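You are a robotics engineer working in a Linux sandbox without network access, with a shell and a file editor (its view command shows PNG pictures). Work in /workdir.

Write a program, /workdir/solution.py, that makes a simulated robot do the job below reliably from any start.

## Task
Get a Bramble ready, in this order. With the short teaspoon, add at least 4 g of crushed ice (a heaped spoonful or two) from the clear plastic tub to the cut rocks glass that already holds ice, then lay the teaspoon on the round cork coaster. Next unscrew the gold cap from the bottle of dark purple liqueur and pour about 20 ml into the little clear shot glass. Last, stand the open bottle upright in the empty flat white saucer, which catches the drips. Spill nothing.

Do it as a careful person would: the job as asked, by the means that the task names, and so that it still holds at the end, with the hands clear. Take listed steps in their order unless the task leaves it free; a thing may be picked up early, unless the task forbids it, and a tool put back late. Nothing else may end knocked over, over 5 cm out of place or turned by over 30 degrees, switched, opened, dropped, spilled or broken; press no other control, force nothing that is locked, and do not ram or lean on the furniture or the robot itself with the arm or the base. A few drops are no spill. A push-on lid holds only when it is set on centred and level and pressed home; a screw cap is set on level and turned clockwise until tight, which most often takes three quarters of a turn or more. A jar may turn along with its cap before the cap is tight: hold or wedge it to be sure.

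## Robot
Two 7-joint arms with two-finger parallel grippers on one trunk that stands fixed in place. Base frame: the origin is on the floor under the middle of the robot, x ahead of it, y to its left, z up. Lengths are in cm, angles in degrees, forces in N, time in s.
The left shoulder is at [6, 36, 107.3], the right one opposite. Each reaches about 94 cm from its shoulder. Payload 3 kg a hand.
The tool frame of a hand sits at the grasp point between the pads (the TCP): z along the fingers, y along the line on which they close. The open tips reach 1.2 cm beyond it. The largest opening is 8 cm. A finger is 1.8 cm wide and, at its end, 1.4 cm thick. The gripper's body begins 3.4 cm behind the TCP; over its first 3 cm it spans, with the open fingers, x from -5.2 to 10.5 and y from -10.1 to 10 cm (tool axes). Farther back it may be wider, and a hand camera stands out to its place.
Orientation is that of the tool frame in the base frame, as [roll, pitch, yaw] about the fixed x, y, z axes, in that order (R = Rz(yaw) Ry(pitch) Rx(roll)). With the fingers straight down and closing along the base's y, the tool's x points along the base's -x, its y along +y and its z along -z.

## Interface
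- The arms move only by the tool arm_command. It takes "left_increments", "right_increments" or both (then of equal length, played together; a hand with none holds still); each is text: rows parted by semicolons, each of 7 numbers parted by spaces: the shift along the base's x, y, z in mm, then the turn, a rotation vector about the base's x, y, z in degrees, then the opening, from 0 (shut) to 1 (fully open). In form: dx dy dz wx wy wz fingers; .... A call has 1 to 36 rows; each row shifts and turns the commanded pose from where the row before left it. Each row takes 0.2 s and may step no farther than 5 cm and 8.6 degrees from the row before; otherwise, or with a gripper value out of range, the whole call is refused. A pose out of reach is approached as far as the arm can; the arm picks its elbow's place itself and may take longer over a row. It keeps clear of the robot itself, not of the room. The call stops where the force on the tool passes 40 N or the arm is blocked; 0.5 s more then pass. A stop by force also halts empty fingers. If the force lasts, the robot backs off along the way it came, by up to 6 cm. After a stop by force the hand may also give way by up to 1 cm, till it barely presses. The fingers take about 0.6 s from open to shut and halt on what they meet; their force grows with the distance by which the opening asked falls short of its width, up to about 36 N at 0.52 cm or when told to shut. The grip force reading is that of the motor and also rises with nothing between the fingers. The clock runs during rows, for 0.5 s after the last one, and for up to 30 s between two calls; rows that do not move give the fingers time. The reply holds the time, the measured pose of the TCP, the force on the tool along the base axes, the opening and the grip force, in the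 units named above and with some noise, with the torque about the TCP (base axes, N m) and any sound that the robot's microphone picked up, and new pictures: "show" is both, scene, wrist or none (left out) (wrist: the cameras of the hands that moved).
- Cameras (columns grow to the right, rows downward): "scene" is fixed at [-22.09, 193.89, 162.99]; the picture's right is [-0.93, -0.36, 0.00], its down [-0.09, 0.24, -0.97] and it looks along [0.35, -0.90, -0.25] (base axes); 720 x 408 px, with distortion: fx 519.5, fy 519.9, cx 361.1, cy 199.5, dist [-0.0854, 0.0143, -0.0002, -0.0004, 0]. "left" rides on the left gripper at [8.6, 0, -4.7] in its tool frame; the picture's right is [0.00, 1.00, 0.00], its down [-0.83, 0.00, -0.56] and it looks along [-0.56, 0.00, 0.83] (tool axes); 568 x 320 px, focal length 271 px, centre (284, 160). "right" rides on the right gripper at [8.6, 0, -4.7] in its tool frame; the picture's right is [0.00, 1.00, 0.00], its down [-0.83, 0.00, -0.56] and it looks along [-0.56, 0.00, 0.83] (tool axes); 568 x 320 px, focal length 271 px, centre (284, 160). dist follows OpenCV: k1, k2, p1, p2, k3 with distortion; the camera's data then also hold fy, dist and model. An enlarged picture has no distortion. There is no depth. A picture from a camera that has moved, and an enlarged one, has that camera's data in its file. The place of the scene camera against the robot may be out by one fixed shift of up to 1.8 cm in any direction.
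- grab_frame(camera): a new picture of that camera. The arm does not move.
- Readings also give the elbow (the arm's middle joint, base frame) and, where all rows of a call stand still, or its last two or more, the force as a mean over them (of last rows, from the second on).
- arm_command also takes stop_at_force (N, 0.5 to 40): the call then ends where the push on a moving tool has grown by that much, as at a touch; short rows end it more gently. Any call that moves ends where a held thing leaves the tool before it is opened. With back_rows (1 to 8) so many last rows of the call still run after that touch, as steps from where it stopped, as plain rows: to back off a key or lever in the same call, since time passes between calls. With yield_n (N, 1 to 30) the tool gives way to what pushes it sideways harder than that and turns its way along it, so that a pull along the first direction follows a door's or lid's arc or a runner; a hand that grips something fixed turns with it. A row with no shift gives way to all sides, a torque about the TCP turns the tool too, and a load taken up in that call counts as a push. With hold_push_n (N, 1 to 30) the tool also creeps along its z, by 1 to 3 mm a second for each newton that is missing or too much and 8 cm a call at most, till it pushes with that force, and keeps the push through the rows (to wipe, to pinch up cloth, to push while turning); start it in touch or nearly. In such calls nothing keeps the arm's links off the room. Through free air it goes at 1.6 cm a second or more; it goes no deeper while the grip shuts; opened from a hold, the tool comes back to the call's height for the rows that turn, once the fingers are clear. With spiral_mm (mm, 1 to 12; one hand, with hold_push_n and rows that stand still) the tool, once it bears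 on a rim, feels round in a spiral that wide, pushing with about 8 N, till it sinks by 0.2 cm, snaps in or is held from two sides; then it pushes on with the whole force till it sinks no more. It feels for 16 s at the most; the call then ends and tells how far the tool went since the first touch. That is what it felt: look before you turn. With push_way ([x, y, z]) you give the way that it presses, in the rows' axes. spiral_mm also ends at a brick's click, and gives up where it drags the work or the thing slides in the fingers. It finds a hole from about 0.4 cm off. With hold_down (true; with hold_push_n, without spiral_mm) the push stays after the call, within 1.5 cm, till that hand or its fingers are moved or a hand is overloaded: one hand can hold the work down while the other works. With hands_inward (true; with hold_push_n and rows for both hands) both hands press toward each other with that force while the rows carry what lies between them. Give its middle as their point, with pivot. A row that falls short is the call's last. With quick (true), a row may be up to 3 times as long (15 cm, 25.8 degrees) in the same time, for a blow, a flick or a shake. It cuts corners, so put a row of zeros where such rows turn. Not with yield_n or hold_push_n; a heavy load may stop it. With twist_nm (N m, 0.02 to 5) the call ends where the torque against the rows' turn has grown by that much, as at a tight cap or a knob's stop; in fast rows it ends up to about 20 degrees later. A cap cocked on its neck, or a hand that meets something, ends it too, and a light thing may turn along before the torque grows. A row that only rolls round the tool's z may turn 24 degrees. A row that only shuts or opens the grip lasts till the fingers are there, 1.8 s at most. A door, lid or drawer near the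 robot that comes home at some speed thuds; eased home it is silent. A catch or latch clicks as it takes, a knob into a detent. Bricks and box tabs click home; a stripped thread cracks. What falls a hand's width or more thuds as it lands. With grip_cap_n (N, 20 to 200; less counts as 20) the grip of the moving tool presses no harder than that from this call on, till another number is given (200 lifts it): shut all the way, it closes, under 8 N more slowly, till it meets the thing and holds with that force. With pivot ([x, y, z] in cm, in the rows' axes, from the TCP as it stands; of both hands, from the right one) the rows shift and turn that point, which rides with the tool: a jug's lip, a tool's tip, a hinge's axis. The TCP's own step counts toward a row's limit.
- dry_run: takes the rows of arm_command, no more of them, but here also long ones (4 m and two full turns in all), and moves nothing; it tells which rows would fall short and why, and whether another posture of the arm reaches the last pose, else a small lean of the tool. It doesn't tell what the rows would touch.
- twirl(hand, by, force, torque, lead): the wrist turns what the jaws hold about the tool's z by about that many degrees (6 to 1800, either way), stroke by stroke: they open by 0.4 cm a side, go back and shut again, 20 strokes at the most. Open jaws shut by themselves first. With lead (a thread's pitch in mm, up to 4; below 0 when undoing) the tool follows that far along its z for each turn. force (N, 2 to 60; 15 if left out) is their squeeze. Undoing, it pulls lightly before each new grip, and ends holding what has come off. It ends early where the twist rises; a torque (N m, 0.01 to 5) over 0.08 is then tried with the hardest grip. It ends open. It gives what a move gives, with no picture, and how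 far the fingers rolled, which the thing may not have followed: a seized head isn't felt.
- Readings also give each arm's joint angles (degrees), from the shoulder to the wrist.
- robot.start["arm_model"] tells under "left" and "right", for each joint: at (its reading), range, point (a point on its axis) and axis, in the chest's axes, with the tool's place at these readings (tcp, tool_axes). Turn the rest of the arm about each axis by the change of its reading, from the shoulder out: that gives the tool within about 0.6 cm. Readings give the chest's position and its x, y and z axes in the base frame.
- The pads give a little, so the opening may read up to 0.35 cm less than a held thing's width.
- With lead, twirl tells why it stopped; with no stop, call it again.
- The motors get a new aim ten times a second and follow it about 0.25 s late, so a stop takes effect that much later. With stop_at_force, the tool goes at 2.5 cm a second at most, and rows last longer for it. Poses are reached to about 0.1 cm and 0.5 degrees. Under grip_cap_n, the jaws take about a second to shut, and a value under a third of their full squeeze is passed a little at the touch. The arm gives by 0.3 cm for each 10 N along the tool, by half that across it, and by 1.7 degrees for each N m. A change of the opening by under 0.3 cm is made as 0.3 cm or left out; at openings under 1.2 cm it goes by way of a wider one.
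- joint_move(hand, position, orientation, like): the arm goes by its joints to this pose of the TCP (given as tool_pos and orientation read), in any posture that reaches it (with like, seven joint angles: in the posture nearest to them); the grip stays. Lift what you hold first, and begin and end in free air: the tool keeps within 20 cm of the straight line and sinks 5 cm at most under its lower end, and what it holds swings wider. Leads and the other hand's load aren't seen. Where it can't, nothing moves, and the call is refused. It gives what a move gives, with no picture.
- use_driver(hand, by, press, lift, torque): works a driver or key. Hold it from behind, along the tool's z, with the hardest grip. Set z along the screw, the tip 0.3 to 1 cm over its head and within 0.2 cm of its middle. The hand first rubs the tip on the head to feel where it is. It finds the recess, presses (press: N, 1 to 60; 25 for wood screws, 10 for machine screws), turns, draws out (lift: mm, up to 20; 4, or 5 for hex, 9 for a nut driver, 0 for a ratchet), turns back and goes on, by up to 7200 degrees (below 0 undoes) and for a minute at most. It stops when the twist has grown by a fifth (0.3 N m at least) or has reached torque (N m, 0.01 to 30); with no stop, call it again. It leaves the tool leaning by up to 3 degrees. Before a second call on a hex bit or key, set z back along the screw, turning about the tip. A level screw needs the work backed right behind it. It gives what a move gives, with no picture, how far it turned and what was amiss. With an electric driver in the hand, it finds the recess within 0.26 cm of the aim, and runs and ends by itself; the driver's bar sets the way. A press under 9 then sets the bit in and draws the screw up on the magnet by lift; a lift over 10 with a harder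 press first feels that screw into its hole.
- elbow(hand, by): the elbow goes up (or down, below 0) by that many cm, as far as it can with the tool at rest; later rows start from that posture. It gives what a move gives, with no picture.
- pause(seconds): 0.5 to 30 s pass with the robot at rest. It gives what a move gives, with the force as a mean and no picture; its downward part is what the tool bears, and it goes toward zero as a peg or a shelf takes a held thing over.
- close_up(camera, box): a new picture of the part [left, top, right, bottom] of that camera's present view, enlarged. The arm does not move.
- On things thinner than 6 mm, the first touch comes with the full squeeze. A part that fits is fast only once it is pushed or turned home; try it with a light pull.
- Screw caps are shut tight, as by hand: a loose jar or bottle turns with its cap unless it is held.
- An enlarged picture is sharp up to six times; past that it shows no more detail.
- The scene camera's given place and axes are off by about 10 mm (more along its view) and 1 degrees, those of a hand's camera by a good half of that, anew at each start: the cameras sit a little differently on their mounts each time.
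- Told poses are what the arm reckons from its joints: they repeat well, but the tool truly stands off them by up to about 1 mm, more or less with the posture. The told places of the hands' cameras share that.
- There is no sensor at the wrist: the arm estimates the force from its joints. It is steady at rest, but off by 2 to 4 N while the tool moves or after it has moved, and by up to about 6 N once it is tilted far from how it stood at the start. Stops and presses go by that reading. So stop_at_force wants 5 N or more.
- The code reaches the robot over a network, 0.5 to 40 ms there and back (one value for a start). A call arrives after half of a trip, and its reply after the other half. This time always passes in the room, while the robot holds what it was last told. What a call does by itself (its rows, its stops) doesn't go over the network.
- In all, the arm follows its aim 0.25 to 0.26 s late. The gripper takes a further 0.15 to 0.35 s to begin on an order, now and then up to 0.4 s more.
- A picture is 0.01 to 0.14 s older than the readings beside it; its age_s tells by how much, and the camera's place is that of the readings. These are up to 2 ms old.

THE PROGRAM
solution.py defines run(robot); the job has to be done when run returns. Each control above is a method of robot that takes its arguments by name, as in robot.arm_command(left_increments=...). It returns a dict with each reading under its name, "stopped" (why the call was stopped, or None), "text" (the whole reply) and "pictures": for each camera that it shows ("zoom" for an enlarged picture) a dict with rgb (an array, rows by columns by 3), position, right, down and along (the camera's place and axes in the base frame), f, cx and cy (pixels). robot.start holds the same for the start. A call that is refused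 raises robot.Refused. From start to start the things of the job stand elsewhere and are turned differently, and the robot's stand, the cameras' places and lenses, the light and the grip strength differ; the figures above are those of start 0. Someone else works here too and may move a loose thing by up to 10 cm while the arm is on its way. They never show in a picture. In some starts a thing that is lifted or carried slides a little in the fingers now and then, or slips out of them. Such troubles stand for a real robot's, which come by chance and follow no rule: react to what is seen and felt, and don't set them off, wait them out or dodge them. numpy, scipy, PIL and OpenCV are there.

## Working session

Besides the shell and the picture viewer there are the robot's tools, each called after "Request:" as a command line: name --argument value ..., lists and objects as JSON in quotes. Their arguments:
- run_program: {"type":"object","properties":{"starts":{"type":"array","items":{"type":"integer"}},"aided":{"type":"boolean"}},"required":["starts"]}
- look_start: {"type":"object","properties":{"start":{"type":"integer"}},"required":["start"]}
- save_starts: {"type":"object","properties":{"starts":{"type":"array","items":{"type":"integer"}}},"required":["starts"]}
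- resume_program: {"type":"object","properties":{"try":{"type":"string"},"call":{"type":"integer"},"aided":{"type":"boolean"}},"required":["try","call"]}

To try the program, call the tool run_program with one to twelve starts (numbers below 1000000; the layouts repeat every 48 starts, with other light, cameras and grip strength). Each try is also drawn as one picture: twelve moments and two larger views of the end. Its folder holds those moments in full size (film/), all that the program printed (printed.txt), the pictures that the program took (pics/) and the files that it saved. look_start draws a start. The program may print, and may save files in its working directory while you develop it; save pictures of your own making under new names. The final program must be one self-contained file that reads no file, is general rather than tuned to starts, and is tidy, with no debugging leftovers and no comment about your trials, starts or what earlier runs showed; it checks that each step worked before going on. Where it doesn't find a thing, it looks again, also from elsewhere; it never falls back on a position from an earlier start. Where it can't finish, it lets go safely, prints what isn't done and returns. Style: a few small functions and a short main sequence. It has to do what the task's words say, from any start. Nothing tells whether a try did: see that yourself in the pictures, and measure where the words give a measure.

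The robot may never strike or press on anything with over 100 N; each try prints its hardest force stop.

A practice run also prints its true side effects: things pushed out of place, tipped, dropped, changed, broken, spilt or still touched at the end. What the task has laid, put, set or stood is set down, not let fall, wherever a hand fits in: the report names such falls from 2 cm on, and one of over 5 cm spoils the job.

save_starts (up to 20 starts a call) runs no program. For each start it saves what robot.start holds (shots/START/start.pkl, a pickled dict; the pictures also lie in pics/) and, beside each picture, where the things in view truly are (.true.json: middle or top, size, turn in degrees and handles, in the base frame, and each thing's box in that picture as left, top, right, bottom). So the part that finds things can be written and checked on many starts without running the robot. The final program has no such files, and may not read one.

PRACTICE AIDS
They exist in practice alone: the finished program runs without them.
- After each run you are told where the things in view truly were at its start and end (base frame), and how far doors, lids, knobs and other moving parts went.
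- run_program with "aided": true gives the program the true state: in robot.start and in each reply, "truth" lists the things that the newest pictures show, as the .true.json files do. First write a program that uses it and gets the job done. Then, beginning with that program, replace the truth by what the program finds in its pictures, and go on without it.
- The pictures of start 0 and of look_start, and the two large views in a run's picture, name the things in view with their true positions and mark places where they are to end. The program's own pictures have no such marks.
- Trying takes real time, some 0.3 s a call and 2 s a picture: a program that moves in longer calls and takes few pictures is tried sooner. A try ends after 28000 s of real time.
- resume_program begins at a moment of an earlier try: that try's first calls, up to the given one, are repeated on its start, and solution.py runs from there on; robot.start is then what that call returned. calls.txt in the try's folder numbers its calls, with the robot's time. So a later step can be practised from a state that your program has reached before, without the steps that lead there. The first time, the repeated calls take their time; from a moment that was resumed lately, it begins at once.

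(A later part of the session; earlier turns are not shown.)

Request:
run_program --starts '[32,33,8,64,65,66,67,68,69,70,71,73]' --aided true

```text
start 32: the program ran to its end; ended at 548 s after 445 calls; force stops 0; side effects: none; picture: runs/043_start32/film.png
truly, at the start (base frame, cm): teaspoon middle [60.5, 10.2, 90.7], turned -127.0 degrees; ice tub middle [77.0, 20.0, 94.3], turned 90.0 degrees; cut rocks glass middle [73.3, -7.0, 94.8], turned 6.0 degrees; spare coaster middle [60.5, 25.2, 90.3], turned -117.0 degrees; blackberry liqueur bottle middle [64.2, -18.9, 101.1], turned 63.0 degrees; shot glass middle [63.0, -11.0, 93.0], turned 90.0 degrees; lemon slice dish middle [71.7, -38.2, 90.9], turned -158.0 degrees; lid middle [64.2, -18.9, 111.6], turned 63.0 degrees; spirit measure middle [89.5, -22.5, 95.4], turned 90.0 degrees; steel shaker middle [94.5, -32.5, 99.8], turned 90.0 degrees
truly, at the end (base frame, cm): teaspoon middle [60.5, 25.7, 91.2], turned -80.0 degrees; ice tub middle [77.0, 20.0, 94.3], turned 90.0 degrees; cut rocks glass middle [73.3, -7.0, 94.8], turned 6.0 degrees; spare coaster middle [60.5, 25.1, 90.3], turned -118.0 degrees; blackberry liqueur bottle middle [71.8, -37.7, 101.6], turned 35.0 degrees; shot glass middle [63.0, -11.0, 93.0], turned 90.0 degrees; lemon slice dish middle [71.7, -38.2, 90.9], turned -158.0 degrees
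= survey 0-53 cpu 25 roc 0.2 coa 0.1 bot 0.1 sho 0.2 sau 0.1 tub 0.1 tea 0.1 board 86
  ** MOVED teaspoon [60.5 10.2 90.7] -> [62.7  4.  90.7] yaw -127.0 -118.0 tilt 13 t 71.2 74.4
  sight teaspoon left False miss 6.7/5 ['0.04', '0.33'] shot 13 t 74.4
  stop: arm_command stopped in row 4 (left hand): the held thing left the tool; the commanded pose is now the measured one t 114.0 ['take_spoon', '_follow2', 'follow']
Setback: the left arm did not get there: stopped in row 4 (left hand): the held thing left the tool; the commanded pose is now the measured one.
= add_ice 53-285 cpu 37 ice 2.4-6.6 ice 2.2-6.4 1.63 0.35 1.60 0.40
  sight bottle right True miss 1.0/0 ['0.65'] shot 45 t 315.6
  sight bottle right True miss 0.9/0 ['0.57', '0.53'] shot 46 t 316.9
Setback: the bottle has slid in the fingers.
= uncap 309-418 cpu 8 slid 1.5 slid -0.0 cap [-0.1 -0.   0.2] 0.84
= pour 438-517 cpu 10 87.0:0 86.9:4 86.9:1 87.2:2 87.3:3 87.9:4 87.9:9 87.9:13 87.9:15 87.9:18 87.9:20 83.1:21
  sight bottle right True miss 0.8/0 ['0.60', '0.60'] shot 99 t 537.2
= stand_bottle 517-548 cpu 2 slid -0.0
Done: the ice is in, and 21 ml are poured.
end 548 real 1113

start 33: the program ran to its end; ended at 565 s after 471 calls; force stops 0; side effects: none; picture: runs/043_start33/film.png
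truly, at the start (base frame, cm): teaspoon middle [51.5, 22.4, 90.7], turned 167.0 degrees; ice tub middle [67.0, 25.0, 94.3], turned 90.0 degrees; cut rocks glass middle [54.9, 7.8, 94.8], turned 40.0 degrees; spare coaster middle [49.6, 34.5, 90.3], turned -47.0 degrees; blackberry liqueur bottle middle [67.9, -30.9, 101.1], turned -175.0 degrees; shot glass middle [51.8, -6.4, 93.0], turned -152.0 degrees; lemon slice dish middle [54.1, -34.7, 90.9], turned 78.0 degrees; lid middle [67.9, -30.9, 111.6], turned -175.0 degrees
truly, at the end (base frame, cm): teaspoon middle [67.3, 26.6, 93.2], turned -119.0 degrees; ice tub middle [67.0, 25.0, 94.3], turned 90.0 degrees; cut rocks glass middle [54.9, 7.8, 94.8], turned 40.0 degrees; spare coaster middle [49.6, 34.5, 90.3], turned -47.0 degrees; blackberry liqueur bottle middle [67.9, -30.9, 101.1], turned -175.0 degrees; shot glass middle [51.8, -6.4, 93.0], turned -152.0 degrees; lemon slice dish middle [54.1, -34.7, 90.9], turned 78.0 degrees; lemon half middle [53.0, -75.0, 94.0], turned 140.0 degrees; lemon half middle [59.0, -66.5, 94.0], turned -170.0 degrees; lid middle [67.9, -30.9, 111.6], turned -175.0 degrees
truly, parts that move: top bar drawer unit drawer slides from 0 (shut) to 475 (open) mm: 0 at the start, 0 to 0 on the way, 0 at the end
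= survey 0-51 cpu 25 roc 0.0 coa 0.1 bot 0.2 sho 0.1 sau 0.1 tub 0.1 tea 0.3 board 86
  stop: arm_command stopped in row 14 (left hand): the held thing left the tool; the commanded pose is now the measured one t 179.3 ['scoop', '_follow2', 'follow']
Setback: the teaspoon has slipped out.
  sight teaspoon left False miss 19.1/53 ['0.01', '0.32'] shot 30 t 208.8
  sight teaspoon right False miss 19.1/53 ['0.02', '0.30'] shot 31 t 214.1
  sight teaspoon left False miss 19.1/53 ['0.07', '0.33'] shot 32 t 218.4
  sight teaspoon right False miss 19.1/53 ['0.21', '0.29'] shot 33 t 223.2
Setback: the left arm has no clear way.
Setback: the left arm has no clear way.
  sight teaspoon left False miss 19.0/53 ['0.03', '0.26'] shot 46 t 317.1
  sight teaspoon right False miss 19.0/53 ['0.02', '0.32'] shot 47 t 324.2
  sight teaspoon left False miss 19.0/53 ['0.06', '0.36'] shot 48 t 329.2
  sight teaspoon right False miss 19.0/53 ['0.19', '0.30'] shot 49 t 334.8
Setback: the left arm has no clear way.
Setback: the left arm has no clear way.
Setback: the left arm has no clear way.
  sight teaspoon left False miss 19.0/52 ['0.06', '0.32'] shot 65 t 466.4
  sight teaspoon right False miss 19.0/52 ['0.02', '0.28'] shot 66 t 471.7
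  sight teaspoon left False miss 19.0/52 ['0.05', '0.32'] shot 67 t 475.9
  sight teaspoon right False miss 19.0/52 ['0.20', '0.30'] shot 68 t 479.7
Setback: the left arm has no clear way.
Setback: the left arm has no clear way.
Setback: the left arm has no clear way.
= add_ice 51-559 cpu 115 ice 2.8-6.8 1.44 0.28 1.87 1.83 ice 2.8-5.6 ice 2.8-5.6 ice 2.6-5.6 ice 2.8-5.4 ice 2.8-5.4 ice 2.6-5.4 ice 2.8-5.4 ice 3.0-5.4
Not done: adding the ice, laying the teaspoon on the coaster, unscrewing the cap, putting the cap down, pouring the liqueur, standing the bottle in the saucer.
end 564 real 1036

start 8: the program ran to its end; ended at 471 s after 338 calls; force stops 0; side effects: none; picture: runs/043_start8/film.png
truly, at the start (base frame, cm): teaspoon middle [46.9, -29.2, 90.7], turned -168.0 degrees; ice tub middle [65.0, -36.8, 94.3], turned 45.0 degrees; cut rocks glass middle [47.7, -46.3, 94.8], turned 54.0 degrees; spare coaster middle [63.1, -14.2, 90.3], turned -33.0 degrees; blackberry liqueur bottle middle [25.2, -52.3, 101.1], turned -161.0 degrees; shot glass middle [37.2, -44.1, 93.0], turned -124.0 degrees; lemon slice dish middle [9.0, -83.3, 90.9], turned -159.0 degrees; lid middle [25.2, -52.3, 111.6], turned -161.0 degrees; spirit measure middle [43.8, -75.7, 95.4], turned 45.0 degrees; steel shaker middle [40.3, -86.3, 99.8], turned 45.0 degrees
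truly, at the end (base frame, cm): teaspoon middle [63.3, -13.2, 91.2], turned -100.0 degrees; ice tub middle [65.0, -36.8, 94.3], turned 45.0 degrees; cut rocks glass middle [47.7, -46.3, 94.8], turned 54.0 degrees; spare coaster middle [63.1, -14.3, 90.3], turned -33.0 degrees; blackberry liqueur bottle middle [8.9, -83.6, 101.6], turned -50.0 degrees; shot glass middle [37.2, -44.1, 93.0], turned -124.0 degrees; lemon slice dish middle [9.0, -83.3, 90.9], turned -159.0 degrees; spirit measure middle [43.8, -75.7, 95.4], turned 45.0 degrees; steel shaker middle [40.3, -86.3, 99.8], turned 45.0 degrees
truly, parts that move: top bar drawer unit drawer slides from 0 (shut) to 475 (open) mm: 0 at the start, 0 to 0 on the way, 0 at the end
  sight teaspoon right True miss 1.2/4 ['0.11', '0.43'] shot 8 t 57.0
= survey 0-57 cpu 24 roc 0.2 coa 0.2 bot 0.1 sho 0.1 sau 0.1 tub 0.3 tea 1.2 board 85
= add_ice 57-213 cpu 24 ice 2.8-6.6 1.04 0.17 1.36 0.16
= uncap 236-306 cpu 2 slid -0.8 cap [-0.1  0.1 -0.1] 0.87
Setback: the left arm has no clear way.
  refit neck True off [-0.2 -0.1 -2.1] 1 -> [-0.2 -0.1  0. ] 3 True w 5.78 shot 44 0.08 0.50
= pour 351-434 cpu 13 83.8:0 84.4:8 84.4:5 84.4:9 84.4:11 84.4:13 84.4:16 84.4:18 84.4:18 84.4:19 79.7:19
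= stand_bottle 434-471 cpu 4 slid 0.2
Done: the ice is in, and 19 ml are poured.
end 471 real 1115

start 64: the program ran to its end; ended at 713 s after 600 calls; force stops 0; side effects: none; picture: runs/043_start64/film.png
truly, at the start (base frame, cm): teaspoon middle [57.0, 28.0, 90.7], turned -180.0 degrees; ice tub middle [72.0, 30.0, 94.3], turned 90.0 degrees; cut rocks glass middle [66.7, 12.2, 94.8], turned -159.0 degrees; spare coaster middle [62.0, 47.3, 90.3], turned 60.0 degrees; blackberry liqueur bottle middle [74.3, -4.7, 101.1], turned -11.0 degrees; shot glass middle [57.2, 7.7, 93.0], turned 102.0 degrees; lemon slice dish middle [60.9, -24.7, 90.9], turned 100.0 degrees; lid middle [74.3, -4.7, 111.6], turned -11.0 degrees; spirit measure middle [84.5, -12.5, 95.4], turned 90.0 degrees; steel shaker middle [89.5, -22.5, 99.8], turned 90.0 degrees
truly, at the end (base frame, cm): teaspoon middle [62.1, 47.8, 91.2], turned -100.0 degrees; ice tub middle [72.0, 30.0, 94.3], turned 90.0 degrees; cut rocks glass middle [66.7, 12.2, 94.8], turned -159.0 degrees; spare coaster middle [61.9, 47.2, 90.3], turned 61.0 degrees; blackberry liqueur bottle middle [60.9, -24.7, 101.6], turned 49.0 degrees; shot glass middle [57.2, 7.5, 93.0], turned 100.0 degrees; lemon slice dish middle [60.9, -24.7, 90.9], turned 100.0 degrees; lemon half middle [58.0, -70.0, 94.0], turned 140.0 degrees
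truly, parts that move: top bar drawer unit drawer slides from 0 (shut) to 475 (open) mm: 0 at the start, 0 to 0 on the way, 0 at the end
= survey 0-51 cpu 25 roc 0.3 coa 0.2 bot 0.3 sho 0.1 sau 0.1 tub 0.1 tea 0.5 board 85
  ** MOVED teaspoon [57.  28.  90.7] -> [56.7 22.8 90.7] yaw -180.0 -167.0 tilt 4 t 67.6 70.5
  ** MOVED teaspoon [56.7 22.7 90.7] -> [56.5 19.6 90.7] yaw -166.0 -155.0 tilt 18 t 70.5 73.4
  sight teaspoon left False miss 3.5/11 ['0.19', '0.35'] shot 14 t 81.0
Setback: the left arm has no clear way.
Setback: the left arm has no clear way.
Setback: the left arm has no clear way.
Setback: the left arm has no clear way.
Setback: the left arm has no clear way.
Setback: the left arm has no clear way.
= add_ice 51-496 cpu 89 ice 2.8-6.4 ice 2.8-6.6 ice 2.8-6.6 ice 2.8-6.4 ice 2.8-6.4 ice 2.8-6.8 ice 2.8-6.6 1.35 0.25 1.20 0.32
= uncap 518-582 cpu 3 slid 0.0 cap [0.1 0.1 0. ] 0.81
= pour 604-682 cpu 10 86.4:0 86.4:4 86.4:7 86.4:9 86.4:11 86.4:13 86.4:14 86.8:16 86.8:17 86.8:19 82.0:21
  sight bottle right True miss 1.0/0 ['0.63'] shot 118 t 701.4
= stand_bottle 682-713 cpu 2 slid -0.2
Done: the ice is in, and 21 ml are poured.
end 713 real 1413

start 65: the program ran to its end; ended at 509 s after 397 calls; force stops 0; side effects: none; picture: runs/043_start65/film.png
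truly, at the start (base frame, cm): teaspoon middle [56.3, 23.3, 90.7], turned 146.0 degrees; ice tub middle [72.0, 30.0, 94.3], turned 90.0 degrees; cut rocks glass middle [71.6, 9.8, 94.8], turned 155.0 degrees; spare coaster middle [62.3, 47.4, 90.3], turned 82.0 degrees; blackberry liqueur bottle middle [56.8, -7.1, 101.1], turned 87.0 degrees; shot glass middle [57.7, 6.0, 93.0], turned -129.0 degrees; lemon slice dish middle [60.8, -23.8, 90.9], turned -10.0 degrees; lid middle [56.8, -7.1, 111.6], turned 87.0 degrees
truly, at the end (base frame, cm): teaspoon middle [62.1, 48.1, 91.2], turned -60.0 degrees; ice tub middle [72.0, 30.0, 94.3], turned 90.0 degrees; cut rocks glass middle [71.6, 9.8, 94.8], turned 155.0 degrees; spare coaster middle [62.3, 47.4, 90.3], turned 82.0 degrees; blackberry liqueur bottle middle [61.0, -23.4, 101.6], turned 107.0 degrees; shot glass middle [57.7, 6.0, 93.0], turned -129.0 degrees; lemon slice dish middle [60.8, -23.8, 90.9], turned -10.0 degrees; lemon half middle [58.0, -70.0, 94.0], turned 140.0 degrees
truly, parts that move: top bar drawer unit drawer slides from 0 (shut) to 475 (open) mm: 0 at the start, 0 to 0 on the way, 0 at the end
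= survey 0-51 cpu 25 roc 0.2 coa 0.1 bot 0.1 sho 0.1 sau 0.2 tub 0.2 tea 0.3 board 85
  ** MOVED teaspoon [52.5 23.5 90.7] -> [54.2 18.2 90.7] yaw 87.0 87.0 tilt 18 t 115.7 118.5
  sight teaspoon left False miss 5.7/0 ['0.10', '0.42'] shot 16 t 118.5
  ** MOVED teaspoon [54.3 18.  90.7] -> [54.6 16.9 90.7] yaw 87.0 87.0 tilt 18 t 118.5 121.1
  sight teaspoon left False miss 0.2/2 ['0.34', '0.33'] shot 19 t 140.0
  sight teaspoon left True miss 1.0/5 ['0.46', '0.46'] shot 22 t 157.4
  refit empty bowl True off [-1.   0.1 -0.4] 9 -> [-0.1  0.  -0. ] 0 True w 0.55 shot 33 0.28 0.63
= add_ice 51-287 cpu 35 ice 2.4-6.2 1.25 0.71 1.34 0.40
= uncap 312-374 cpu 4 slid 0.0 cap [-0.   0.1 -0.2] 0.86
= pour 396-478 cpu 10 86.5:0 86.9:3 86.9:4 86.9:6 86.9:8 87.4:9 87.4:12 87.4:15 87.4:17 87.4:18 82.2:19
  sight bottle right True miss 1.4/0 ['0.53', '0.53'] shot 93 t 496.9
= stand_bottle 478-509 cpu 2 slid -0.2
Done: the ice is in, and 19 ml are poured.
end 509 real 1158

start 66: the program ran to its end; ended at 386 s after 303 calls; force stops 0; side effects: none; picture: runs/043_start66/film.png
truly, at the start (base frame, cm): teaspoon middle [57.5, 21.0, 90.7], turned -92.0 degrees; ice tub middle [77.0, 30.0, 94.3], turned 90.0 degrees; cut rocks glass middle [68.1, 10.8, 94.8], turned -134.0 degrees; spare coaster middle [59.5, 38.5, 90.3], turned 46.0 degrees; blackberry liqueur bottle middle [75.2, -12.6, 101.1], turned 0.0 degrees; shot glass middle [65.9, -2.4, 93.0], turned 141.0 degrees; lemon slice dish middle [68.2, -29.6, 90.9], turned -37.0 degrees; lid middle [75.2, -12.6, 111.6], turned -1.0 degrees
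truly, at the end (base frame, cm): teaspoon middle [59.5, 39.1, 91.2], turned -100.0 degrees; ice tub middle [77.0, 30.0, 94.3], turned 90.0 degrees; cut rocks glass middle [68.1, 10.8, 94.8], turned -134.0 degrees; spare coaster middle [59.5, 38.5, 90.3], turned 46.0 degrees; blackberry liqueur bottle middle [68.1, -29.3, 101.6], turned -45.0 degrees; shot glass middle [65.9, -2.4, 93.0], turned 141.0 degrees; lemon slice dish middle [68.2, -29.6, 90.9], turned -37.0 degrees
truly, parts that move: right glass cupboard door turns from 0 (shut) to 108 (open) degrees: 0 at the start, 0 to 0 on the way, 0 at the end; top bar drawer unit drawer slides from 0 (shut) to 475 (open) mm: 0 at the start, 0 to 0 on the way, 0 at the end
  sight teaspoon left True miss 0.8/2 ['0.08', '0.52'] shot 8 t 52.4
= survey 0-52 cpu 24 roc 0.2 coa 0.0 bot 0.0 sho 0.1 sau 0.1 tub 0.1 tea 0.8 board 84
= add_ice 52-155 cpu 12 ice 2.6-6.4 1.44 0.26 1.17 0.23
= uncap 177-244 cpu 4 slid 0.0 cap [ 0.1  0.1 -0.2] 0.83
= pour 268-353 cpu 12 86.1:0 86.5:9 86.5:6 86.5:9 86.5:11 86.5:14 86.5:15 86.5:17 87.1:17 87.1:19 82.2:21
  sight bottle right True miss 1.0/0 ['0.62', '0.62'] shot 79 t 373.2
= stand_bottle 353-386 cpu 2 slid -0.1
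Done: the ice is in, and 21 ml are poured.
end 386 real 943

start 67: the program ran to its end; ended at 371 s after 293 calls; force stops 0; side effects: none; picture: runs/043_start67/film.png
truly, at the start (base frame, cm): teaspoon middle [46.0, 29.0, 90.7], turned 92.0 degrees; ice tub middle [67.0, 30.0, 94.3], turned 90.0 degrees; cut rocks glass middle [65.1, 8.6, 94.8], turned 90.0 degrees; spare coaster middle [58.6, 48.8, 90.3], turned -140.0 degrees; blackberry liqueur bottle middle [54.2, -13.7, 101.1], turned 147.0 degrees; shot glass middle [51.6, 3.4, 93.0], turned -18.0 degrees; lemon slice dish middle [55.7, -29.4, 90.9], turned -112.0 degrees; lid middle [54.2, -13.7, 111.6], turned 147.0 degrees
truly, at the end (base frame, cm): teaspoon middle [58.5, 49.6, 91.2], turned -80.0 degrees; ice tub middle [67.0, 30.0, 94.3], turned 90.0 degrees; cut rocks glass middle [65.1, 8.6, 94.8], turned 89.0 degrees; spare coaster middle [58.6, 48.8, 90.3], turned -140.0 degrees; blackberry liqueur bottle middle [55.4, -30.8, 101.6], turned 95.0 degrees; shot glass middle [51.6, 3.4, 93.0], turned -18.0 degrees; lemon slice dish middle [55.7, -29.4, 90.9], turned -112.0 degrees; lemon half middle [53.0, -70.0, 94.0], turned 140.0 degrees; lemon half middle [59.0, -61.5, 94.0], turned -170.0 degrees; wooden board middle [56.5, -70.0, 91.1], turned 93.0 degrees
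= survey 0-52 cpu 25 roc 0.3 coa 0.2 bot 0.1 sho 0.1 sau 0.1 tub 0.1 tea 0.0 board 82
= add_ice 52-157 cpu 11 ice 2.8-6.6 1.19 0.22 1.14 0.23
= uncap 180-241 cpu 3 slid 0.0 cap [-0.   0.2 -0.1] 0.85
= pour 265-341 cpu 11 85.2:0 85.6:4 85.6:9 85.6:12 85.6:15 85.6:17 85.6:19 80.7:20
  sight bottle right True miss 1.0/0 ['0.67'] shot 74 t 359.3
= stand_bottle 341-371 cpu 2 slid -0.1
Done: the ice is in, and 20 ml are poured.
end 371 real 888

start 68: the program ran to its end; ended at 385 s after 306 calls; force stops 0; side effects: liqueur/cap on the floor; picture: runs/043_start68/film.png
truly, at the start (base frame, cm): teaspoon middle [59.7, 17.0, 90.7], turned 60.0 degrees; ice tub middle [77.0, 25.0, 94.3], turned 90.0 degrees; cut rocks glass middle [76.4, 5.6, 94.8], turned 145.0 degrees; spare coaster middle [59.8, 36.8, 90.3], turned 118.0 degrees; blackberry liqueur bottle middle [57.9, -10.5, 101.1], turned 177.0 degrees; shot glass middle [69.8, -7.7, 93.0], turned 9.0 degrees; lemon slice dish middle [65.7, -32.7, 90.9], turned -40.0 degrees; lid middle [57.9, -10.5, 111.6], turned 177.0 degrees
truly, at the end (base frame, cm): teaspoon middle [59.8, 37.3, 91.2], turned -80.0 degrees; ice tub middle [77.0, 25.0, 94.3], turned 90.0 degrees; cut rocks glass middle [76.4, 5.6, 94.8], turned 145.0 degrees; spare coaster middle [59.8, 36.8, 90.3], turned 118.0 degrees; blackberry liqueur bottle middle [65.5, -32.6, 101.6], turned 141.0 degrees; shot glass middle [69.8, -7.7, 93.0], turned 9.0 degrees; lemon slice dish middle [65.7, -32.7, 90.9], turned -40.0 degrees
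= survey 0-54 cpu 26 roc 0.1 coa 0.1 bot 0.1 sho 0.1 sau 0.1 tub 0.2 tea 0.2 board 86
= add_ice 54-163 cpu 10 ice 2.8-6.6 1.18 0.44 1.32 0.32
= uncap 187-255 cpu 4 slid 0.4 cap [ 0.   0.2 -0.2] 0.84
  stop: joint_move stopped (left hand): the held thing left the tool; the commanded pose is now the measured one t 259.9 ['put_cap_aside', 'put_aside', 'reach']
  SOUND thud 259.9
  SOUND thud, thud 261.5
Setback: the cap has slipped out.
  sight cap left True miss 28.5/0 ['0.08', '0.49'] shot 37 t 272.8
= pour 279-353 cpu 11 81.9:0 84.4:2 84.4:5 84.4:6 84.8:8 84.8:11 84.8:13 84.8:14 84.8:15 84.8:16 85.2:17 85.2:18 80.2:19
= stand_bottle 353-385 cpu 2 slid -0.1
Done: the ice is in, and 19 ml are poured.
end 385 real 964

start 69: the program ran to its end; ended at 366 s after 299 calls; force stops 0; side effects: none; picture: runs/043_start69/film.png
truly, at the start (base frame, cm): teaspoon middle [48.4, 17.1, 90.7], turned -75.0 degrees; ice tub middle [65.8, 21.2, 94.3], turned -91.0 degrees; cut rocks glass middle [68.0, 6.3, 94.8], turned -174.0 degrees; spare coaster middle [51.4, 40.0, 90.3], turned -36.0 degrees; blackberry liqueur bottle middle [66.9, -17.2, 101.1], turned 111.0 degrees; shot glass middle [60.8, -5.4, 93.0], turned 25.0 degrees; lemon slice dish middle [51.6, -39.7, 90.9], turned -64.0 degrees; lid middle [66.9, -17.2, 111.6], turned 111.0 degrees
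truly, at the end (base frame, cm): teaspoon middle [52.5, 39.5, 91.2], turned 160.0 degrees; ice tub middle [65.8, 21.2, 94.3], turned -91.0 degrees; cut rocks glass middle [68.0, 6.3, 94.8], turned -174.0 degrees; spare coaster middle [51.2, 40.0, 90.3], turned -36.0 degrees; blackberry liqueur bottle middle [51.0, -39.9, 101.6], turned 87.0 degrees; shot glass middle [60.8, -5.4, 93.0], turned 25.0 degrees; lemon slice dish middle [51.6, -39.7, 90.9], turned -64.0 degrees; lemon half middle [53.0, -75.0, 94.0], turned 140.0 degrees; lemon half middle [59.0, -66.5, 94.0], turned -170.0 degrees
truly, parts that move: second bar drawer unit drawer slides from 0 (shut) to 475 (open) mm: 0 at the start, 0 to 0 on the way, 0 at the end
= survey 0-49 cpu 22 roc 0.3 coa 0.1 bot 0.2 sho 0.2 sau 0.1 tub 0.0 tea 0.4 board 82
= add_ice 49-152 cpu 11 ice 3.0-6.8 1.27 0.25 1.26 0.26
= uncap 174-239 cpu 3 slid -0.0 cap [ 0.  -0.  -0.1] 0.78
= pour 261-337 cpu 11 86.0:0 85.9:1 86.3:5 86.3:9 86.3:11 86.3:14 86.3:15 86.3:18 86.3:19 81.5:19
= stand_bottle 337-366 cpu 2 slid 0.1
Done: the ice is in, and 19 ml are poured.
end 366 real 895

start 70: the program ran to its end; ended at 409 s after 318 calls; force stops 0; side effects: none; picture: runs/043_start70/film.png
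truly, at the start (base frame, cm): teaspoon middle [53.8, 21.5, 90.7], turned -104.0 degrees; ice tub middle [72.0, 25.0, 94.3], turned 90.0 degrees; cut rocks glass middle [65.7, 7.8, 94.8], turned -86.0 degrees; spare coaster middle [57.2, 43.0, 90.3], turned 106.0 degrees; blackberry liqueur bottle middle [67.7, -14.1, 101.1], turned 112.0 degrees; shot glass middle [60.0, -1.5, 93.0], turned -15.0 degrees; lemon slice dish middle [56.0, -47.8, 90.9], turned 130.0 degrees; lid middle [67.7, -14.1, 111.6], turned 112.0 degrees
truly, at the end (base frame, cm): teaspoon middle [57.6, 43.9, 91.2], turned -101.0 degrees; ice tub middle [72.0, 25.0, 94.3], turned 90.0 degrees; cut rocks glass middle [65.7, 7.8, 94.8], turned -86.0 degrees; spare coaster middle [57.4, 42.9, 90.3], turned 106.0 degrees; blackberry liqueur bottle middle [55.9, -47.7, 101.6], turned 58.0 degrees; shot glass middle [60.0, -1.5, 93.0], turned -15.0 degrees; lemon slice dish middle [56.0, -47.8, 90.9], turned 130.0 degrees; lemon half middle [58.0, -75.0, 94.0], turned 140.0 degrees
truly, parts that move: top bar drawer unit drawer slides from 0 (shut) to 475 (open) mm: 0 at the start, 0 to 0 on the way, 0 at the end; second bar drawer unit drawer slides from 0 (shut) to 475 (open) mm: 0 at the start, 0 to 0 on the way, 0 at the end
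= survey 0-50 cpu 22 roc 0.1 coa 0.2 bot 0.1 sho 0.1 sau 0.1 tub 0.2 tea 0.3 board 84
  ** MOVED teaspoon [53.8 21.5 90.7] -> [53.7 16.9 90.7] yaw -104.0 -102.0 tilt 4 t 67.3 70.1
  sight teaspoon left True miss 2.5/2 ['0.52', '0.51'] shot 13 t 70.1
  ** MOVED teaspoon [53.7 16.4 90.7] -> [53.6 12.5 90.7] yaw -102.0 -101.0 tilt 13 t 70.1 72.7
= add_ice 50-178 cpu 18 ice 2.6-6.4 1.14 0.26 1.14 0.28
= uncap 205-273 cpu 3 slid 0.0 cap [0.  0.  0.1] 0.81
= pour 297-375 cpu 11 86.1:0 86.6:1 86.5:6 86.5:9 86.5:11 86.5:13 86.5:15 86.5:17 87.0:18 87.0:21 82.0:21
  sight bottle right True miss 1.4/0 ['0.58', '0.58'] shot 82 t 396.3
= stand_bottle 375-409 cpu 2 slid -0.2
Done: the ice is in, and 21 ml are poured.
end 409 real 1016

start 71: the program ran to its end; ended at 368 s after 311 calls; force stops 0; side effects: none; picture: runs/043_start71/film.png
truly, at the start (base frame, cm): teaspoon middle [56.8, 27.5, 90.7], turned -85.0 degrees; ice tub middle [77.0, 30.0, 94.3], turned 90.0 degrees; cut rocks glass middle [76.7, 13.7, 94.8], turned 127.0 degrees; spare coaster middle [67.2, 48.8, 90.3], turned 27.0 degrees; blackberry liqueur bottle middle [75.4, 0.2, 101.1], turned -50.0 degrees; shot glass middle [61.5, 8.1, 93.0], turned -150.0 degrees; lemon slice dish middle [61.5, -27.1, 90.9], turned -7.0 degrees; lid middle [75.4, 0.2, 111.6], turned -50.0 degrees
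truly, at the end (base frame, cm): teaspoon middle [66.9, 49.2, 91.2], turned -60.0 degrees; ice tub middle [77.0, 30.0, 94.3], turned 90.0 degrees; cut rocks glass middle [76.7, 13.7, 94.8], turned 127.0 degrees; spare coaster middle [67.3, 48.7, 90.3], turned 27.0 degrees; blackberry liqueur bottle middle [61.5, -26.9, 101.6], turned 1.0 degrees; shot glass middle [61.5, 8.1, 93.0], turned -150.0 degrees; lemon slice dish middle [61.5, -27.1, 90.9], turned -6.0 degrees
= survey 0-50 cpu 22 roc 0.2 coa 0.3 bot 0.1 sho 0.1 sau 0.1 tub 0.3 tea 0.2 board 82
= add_ice 50-151 cpu 12 ice 2.8-6.6 1.20 0.28 1.37 0.27
  sight bottle right True miss 1.2/0 ['0.59', '0.59'] shot 32 t 182.9
= uncap 176-238 cpu 3 slid 0.0 cap [-0.1  0.  -0.1] 0.85
= pour 259-337 cpu 11 86.0:0 86.6:3 86.6:4 86.6:6 86.6:9 86.6:11 86.6:13 86.6:13 86.6:15 86.6:15 87.0:15 87.0:16 87.6:19 82.4:22
  short ['persist', 'persist', 'stand_bottle', 'release_bottle'] [-2.6  2.1 -5.2] [-14.7  76.1  14.3  25.   54.8 145.9  66.5] call 297
= stand_bottle 337-368 cpu 2 slid -0.2
Done: the ice is in, and 22 ml are poured.
end 368 real 949

start 73: the program ran to its end; ended at 376 s after 296 calls; force stops 0; side effects: none; picture: runs/043_start73/film.png
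truly, at the start (base frame, cm): teaspoon middle [51.4, 19.1, 90.7], turned 41.0 degrees; ice tub middle [67.0, 25.0, 94.3], turned 90.0 degrees; cut rocks glass middle [66.2, 0.0, 94.8], turned -11.0 degrees; spare coaster middle [52.8, 40.5, 90.3], turned -68.0 degrees; blackberry liqueur bottle middle [48.3, -18.4, 101.1], turned -109.0 degrees; shot glass middle [55.5, -3.3, 93.0], turned -81.0 degrees; lemon slice dish middle [58.3, -33.6, 90.9], turned -50.0 degrees; lid middle [48.3, -18.4, 111.6], turned -110.0 degrees; steel shaker middle [84.5, -27.5, 99.8], turned 90.0 degrees
truly, at the end (base frame, cm): teaspoon middle [52.7, 41.2, 91.2], turned -80.0 degrees; ice tub middle [67.0, 25.0, 94.3], turned 90.0 degrees; cut rocks glass middle [66.2, 0.0, 94.8], turned -11.0 degrees; spare coaster middle [52.8, 40.5, 90.3], turned -68.0 degrees; blackberry liqueur bottle middle [58.0, -33.8, 101.6], turned -138.0 degrees; shot glass middle [55.5, -3.3, 93.0], turned -80.0 degrees; lemon slice dish middle [58.3, -33.6, 90.9], turned -50.0 degrees; lemon half middle [53.0, -75.0, 94.0], turned 140.0 degrees; lemon half middle [59.0, -66.5, 94.0], turned -170.0 degrees
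truly, parts that move: top bar drawer unit drawer slides from 0 (shut) to 475 (open) mm: 0 at the start, 0 to 0 on the way, 0 at the end
= survey 0-49 cpu 22 roc 0.2 coa 0.2 bot 0.1 sho 0.2 sau 0.2 tub 0.2 tea 0.1 board 82
= add_ice 49-155 cpu 12 ice 2.8-6.6 1.58 0.39 1.65 0.32
  sight bottle right True miss 0.9/0 ['0.67'] shot 34 t 187.3
= uncap 178-239 cpu 3 slid -0.0 cap [-0.1  0.1  0. ] 0.81
  short ['pour', 'find', 'look_at', 'reach'] [-0.  0.  4.] [ 32.6  14.9   7.2  82.3  -4.1  89.5 -20. ] call 189
= pour 261-342 cpu 12 85.3:4 85.3:4 85.7:7 85.7:10 85.7:13 85.7:16 85.7:18 80.6:19
  sight bottle right True miss 1.1/0 ['0.60', '0.60'] shot 74 t 362.7
= stand_bottle 342-376 cpu 2 slid -0.1
Done: the ice is in, and 19 ml are poured.
end 376 real 905
```

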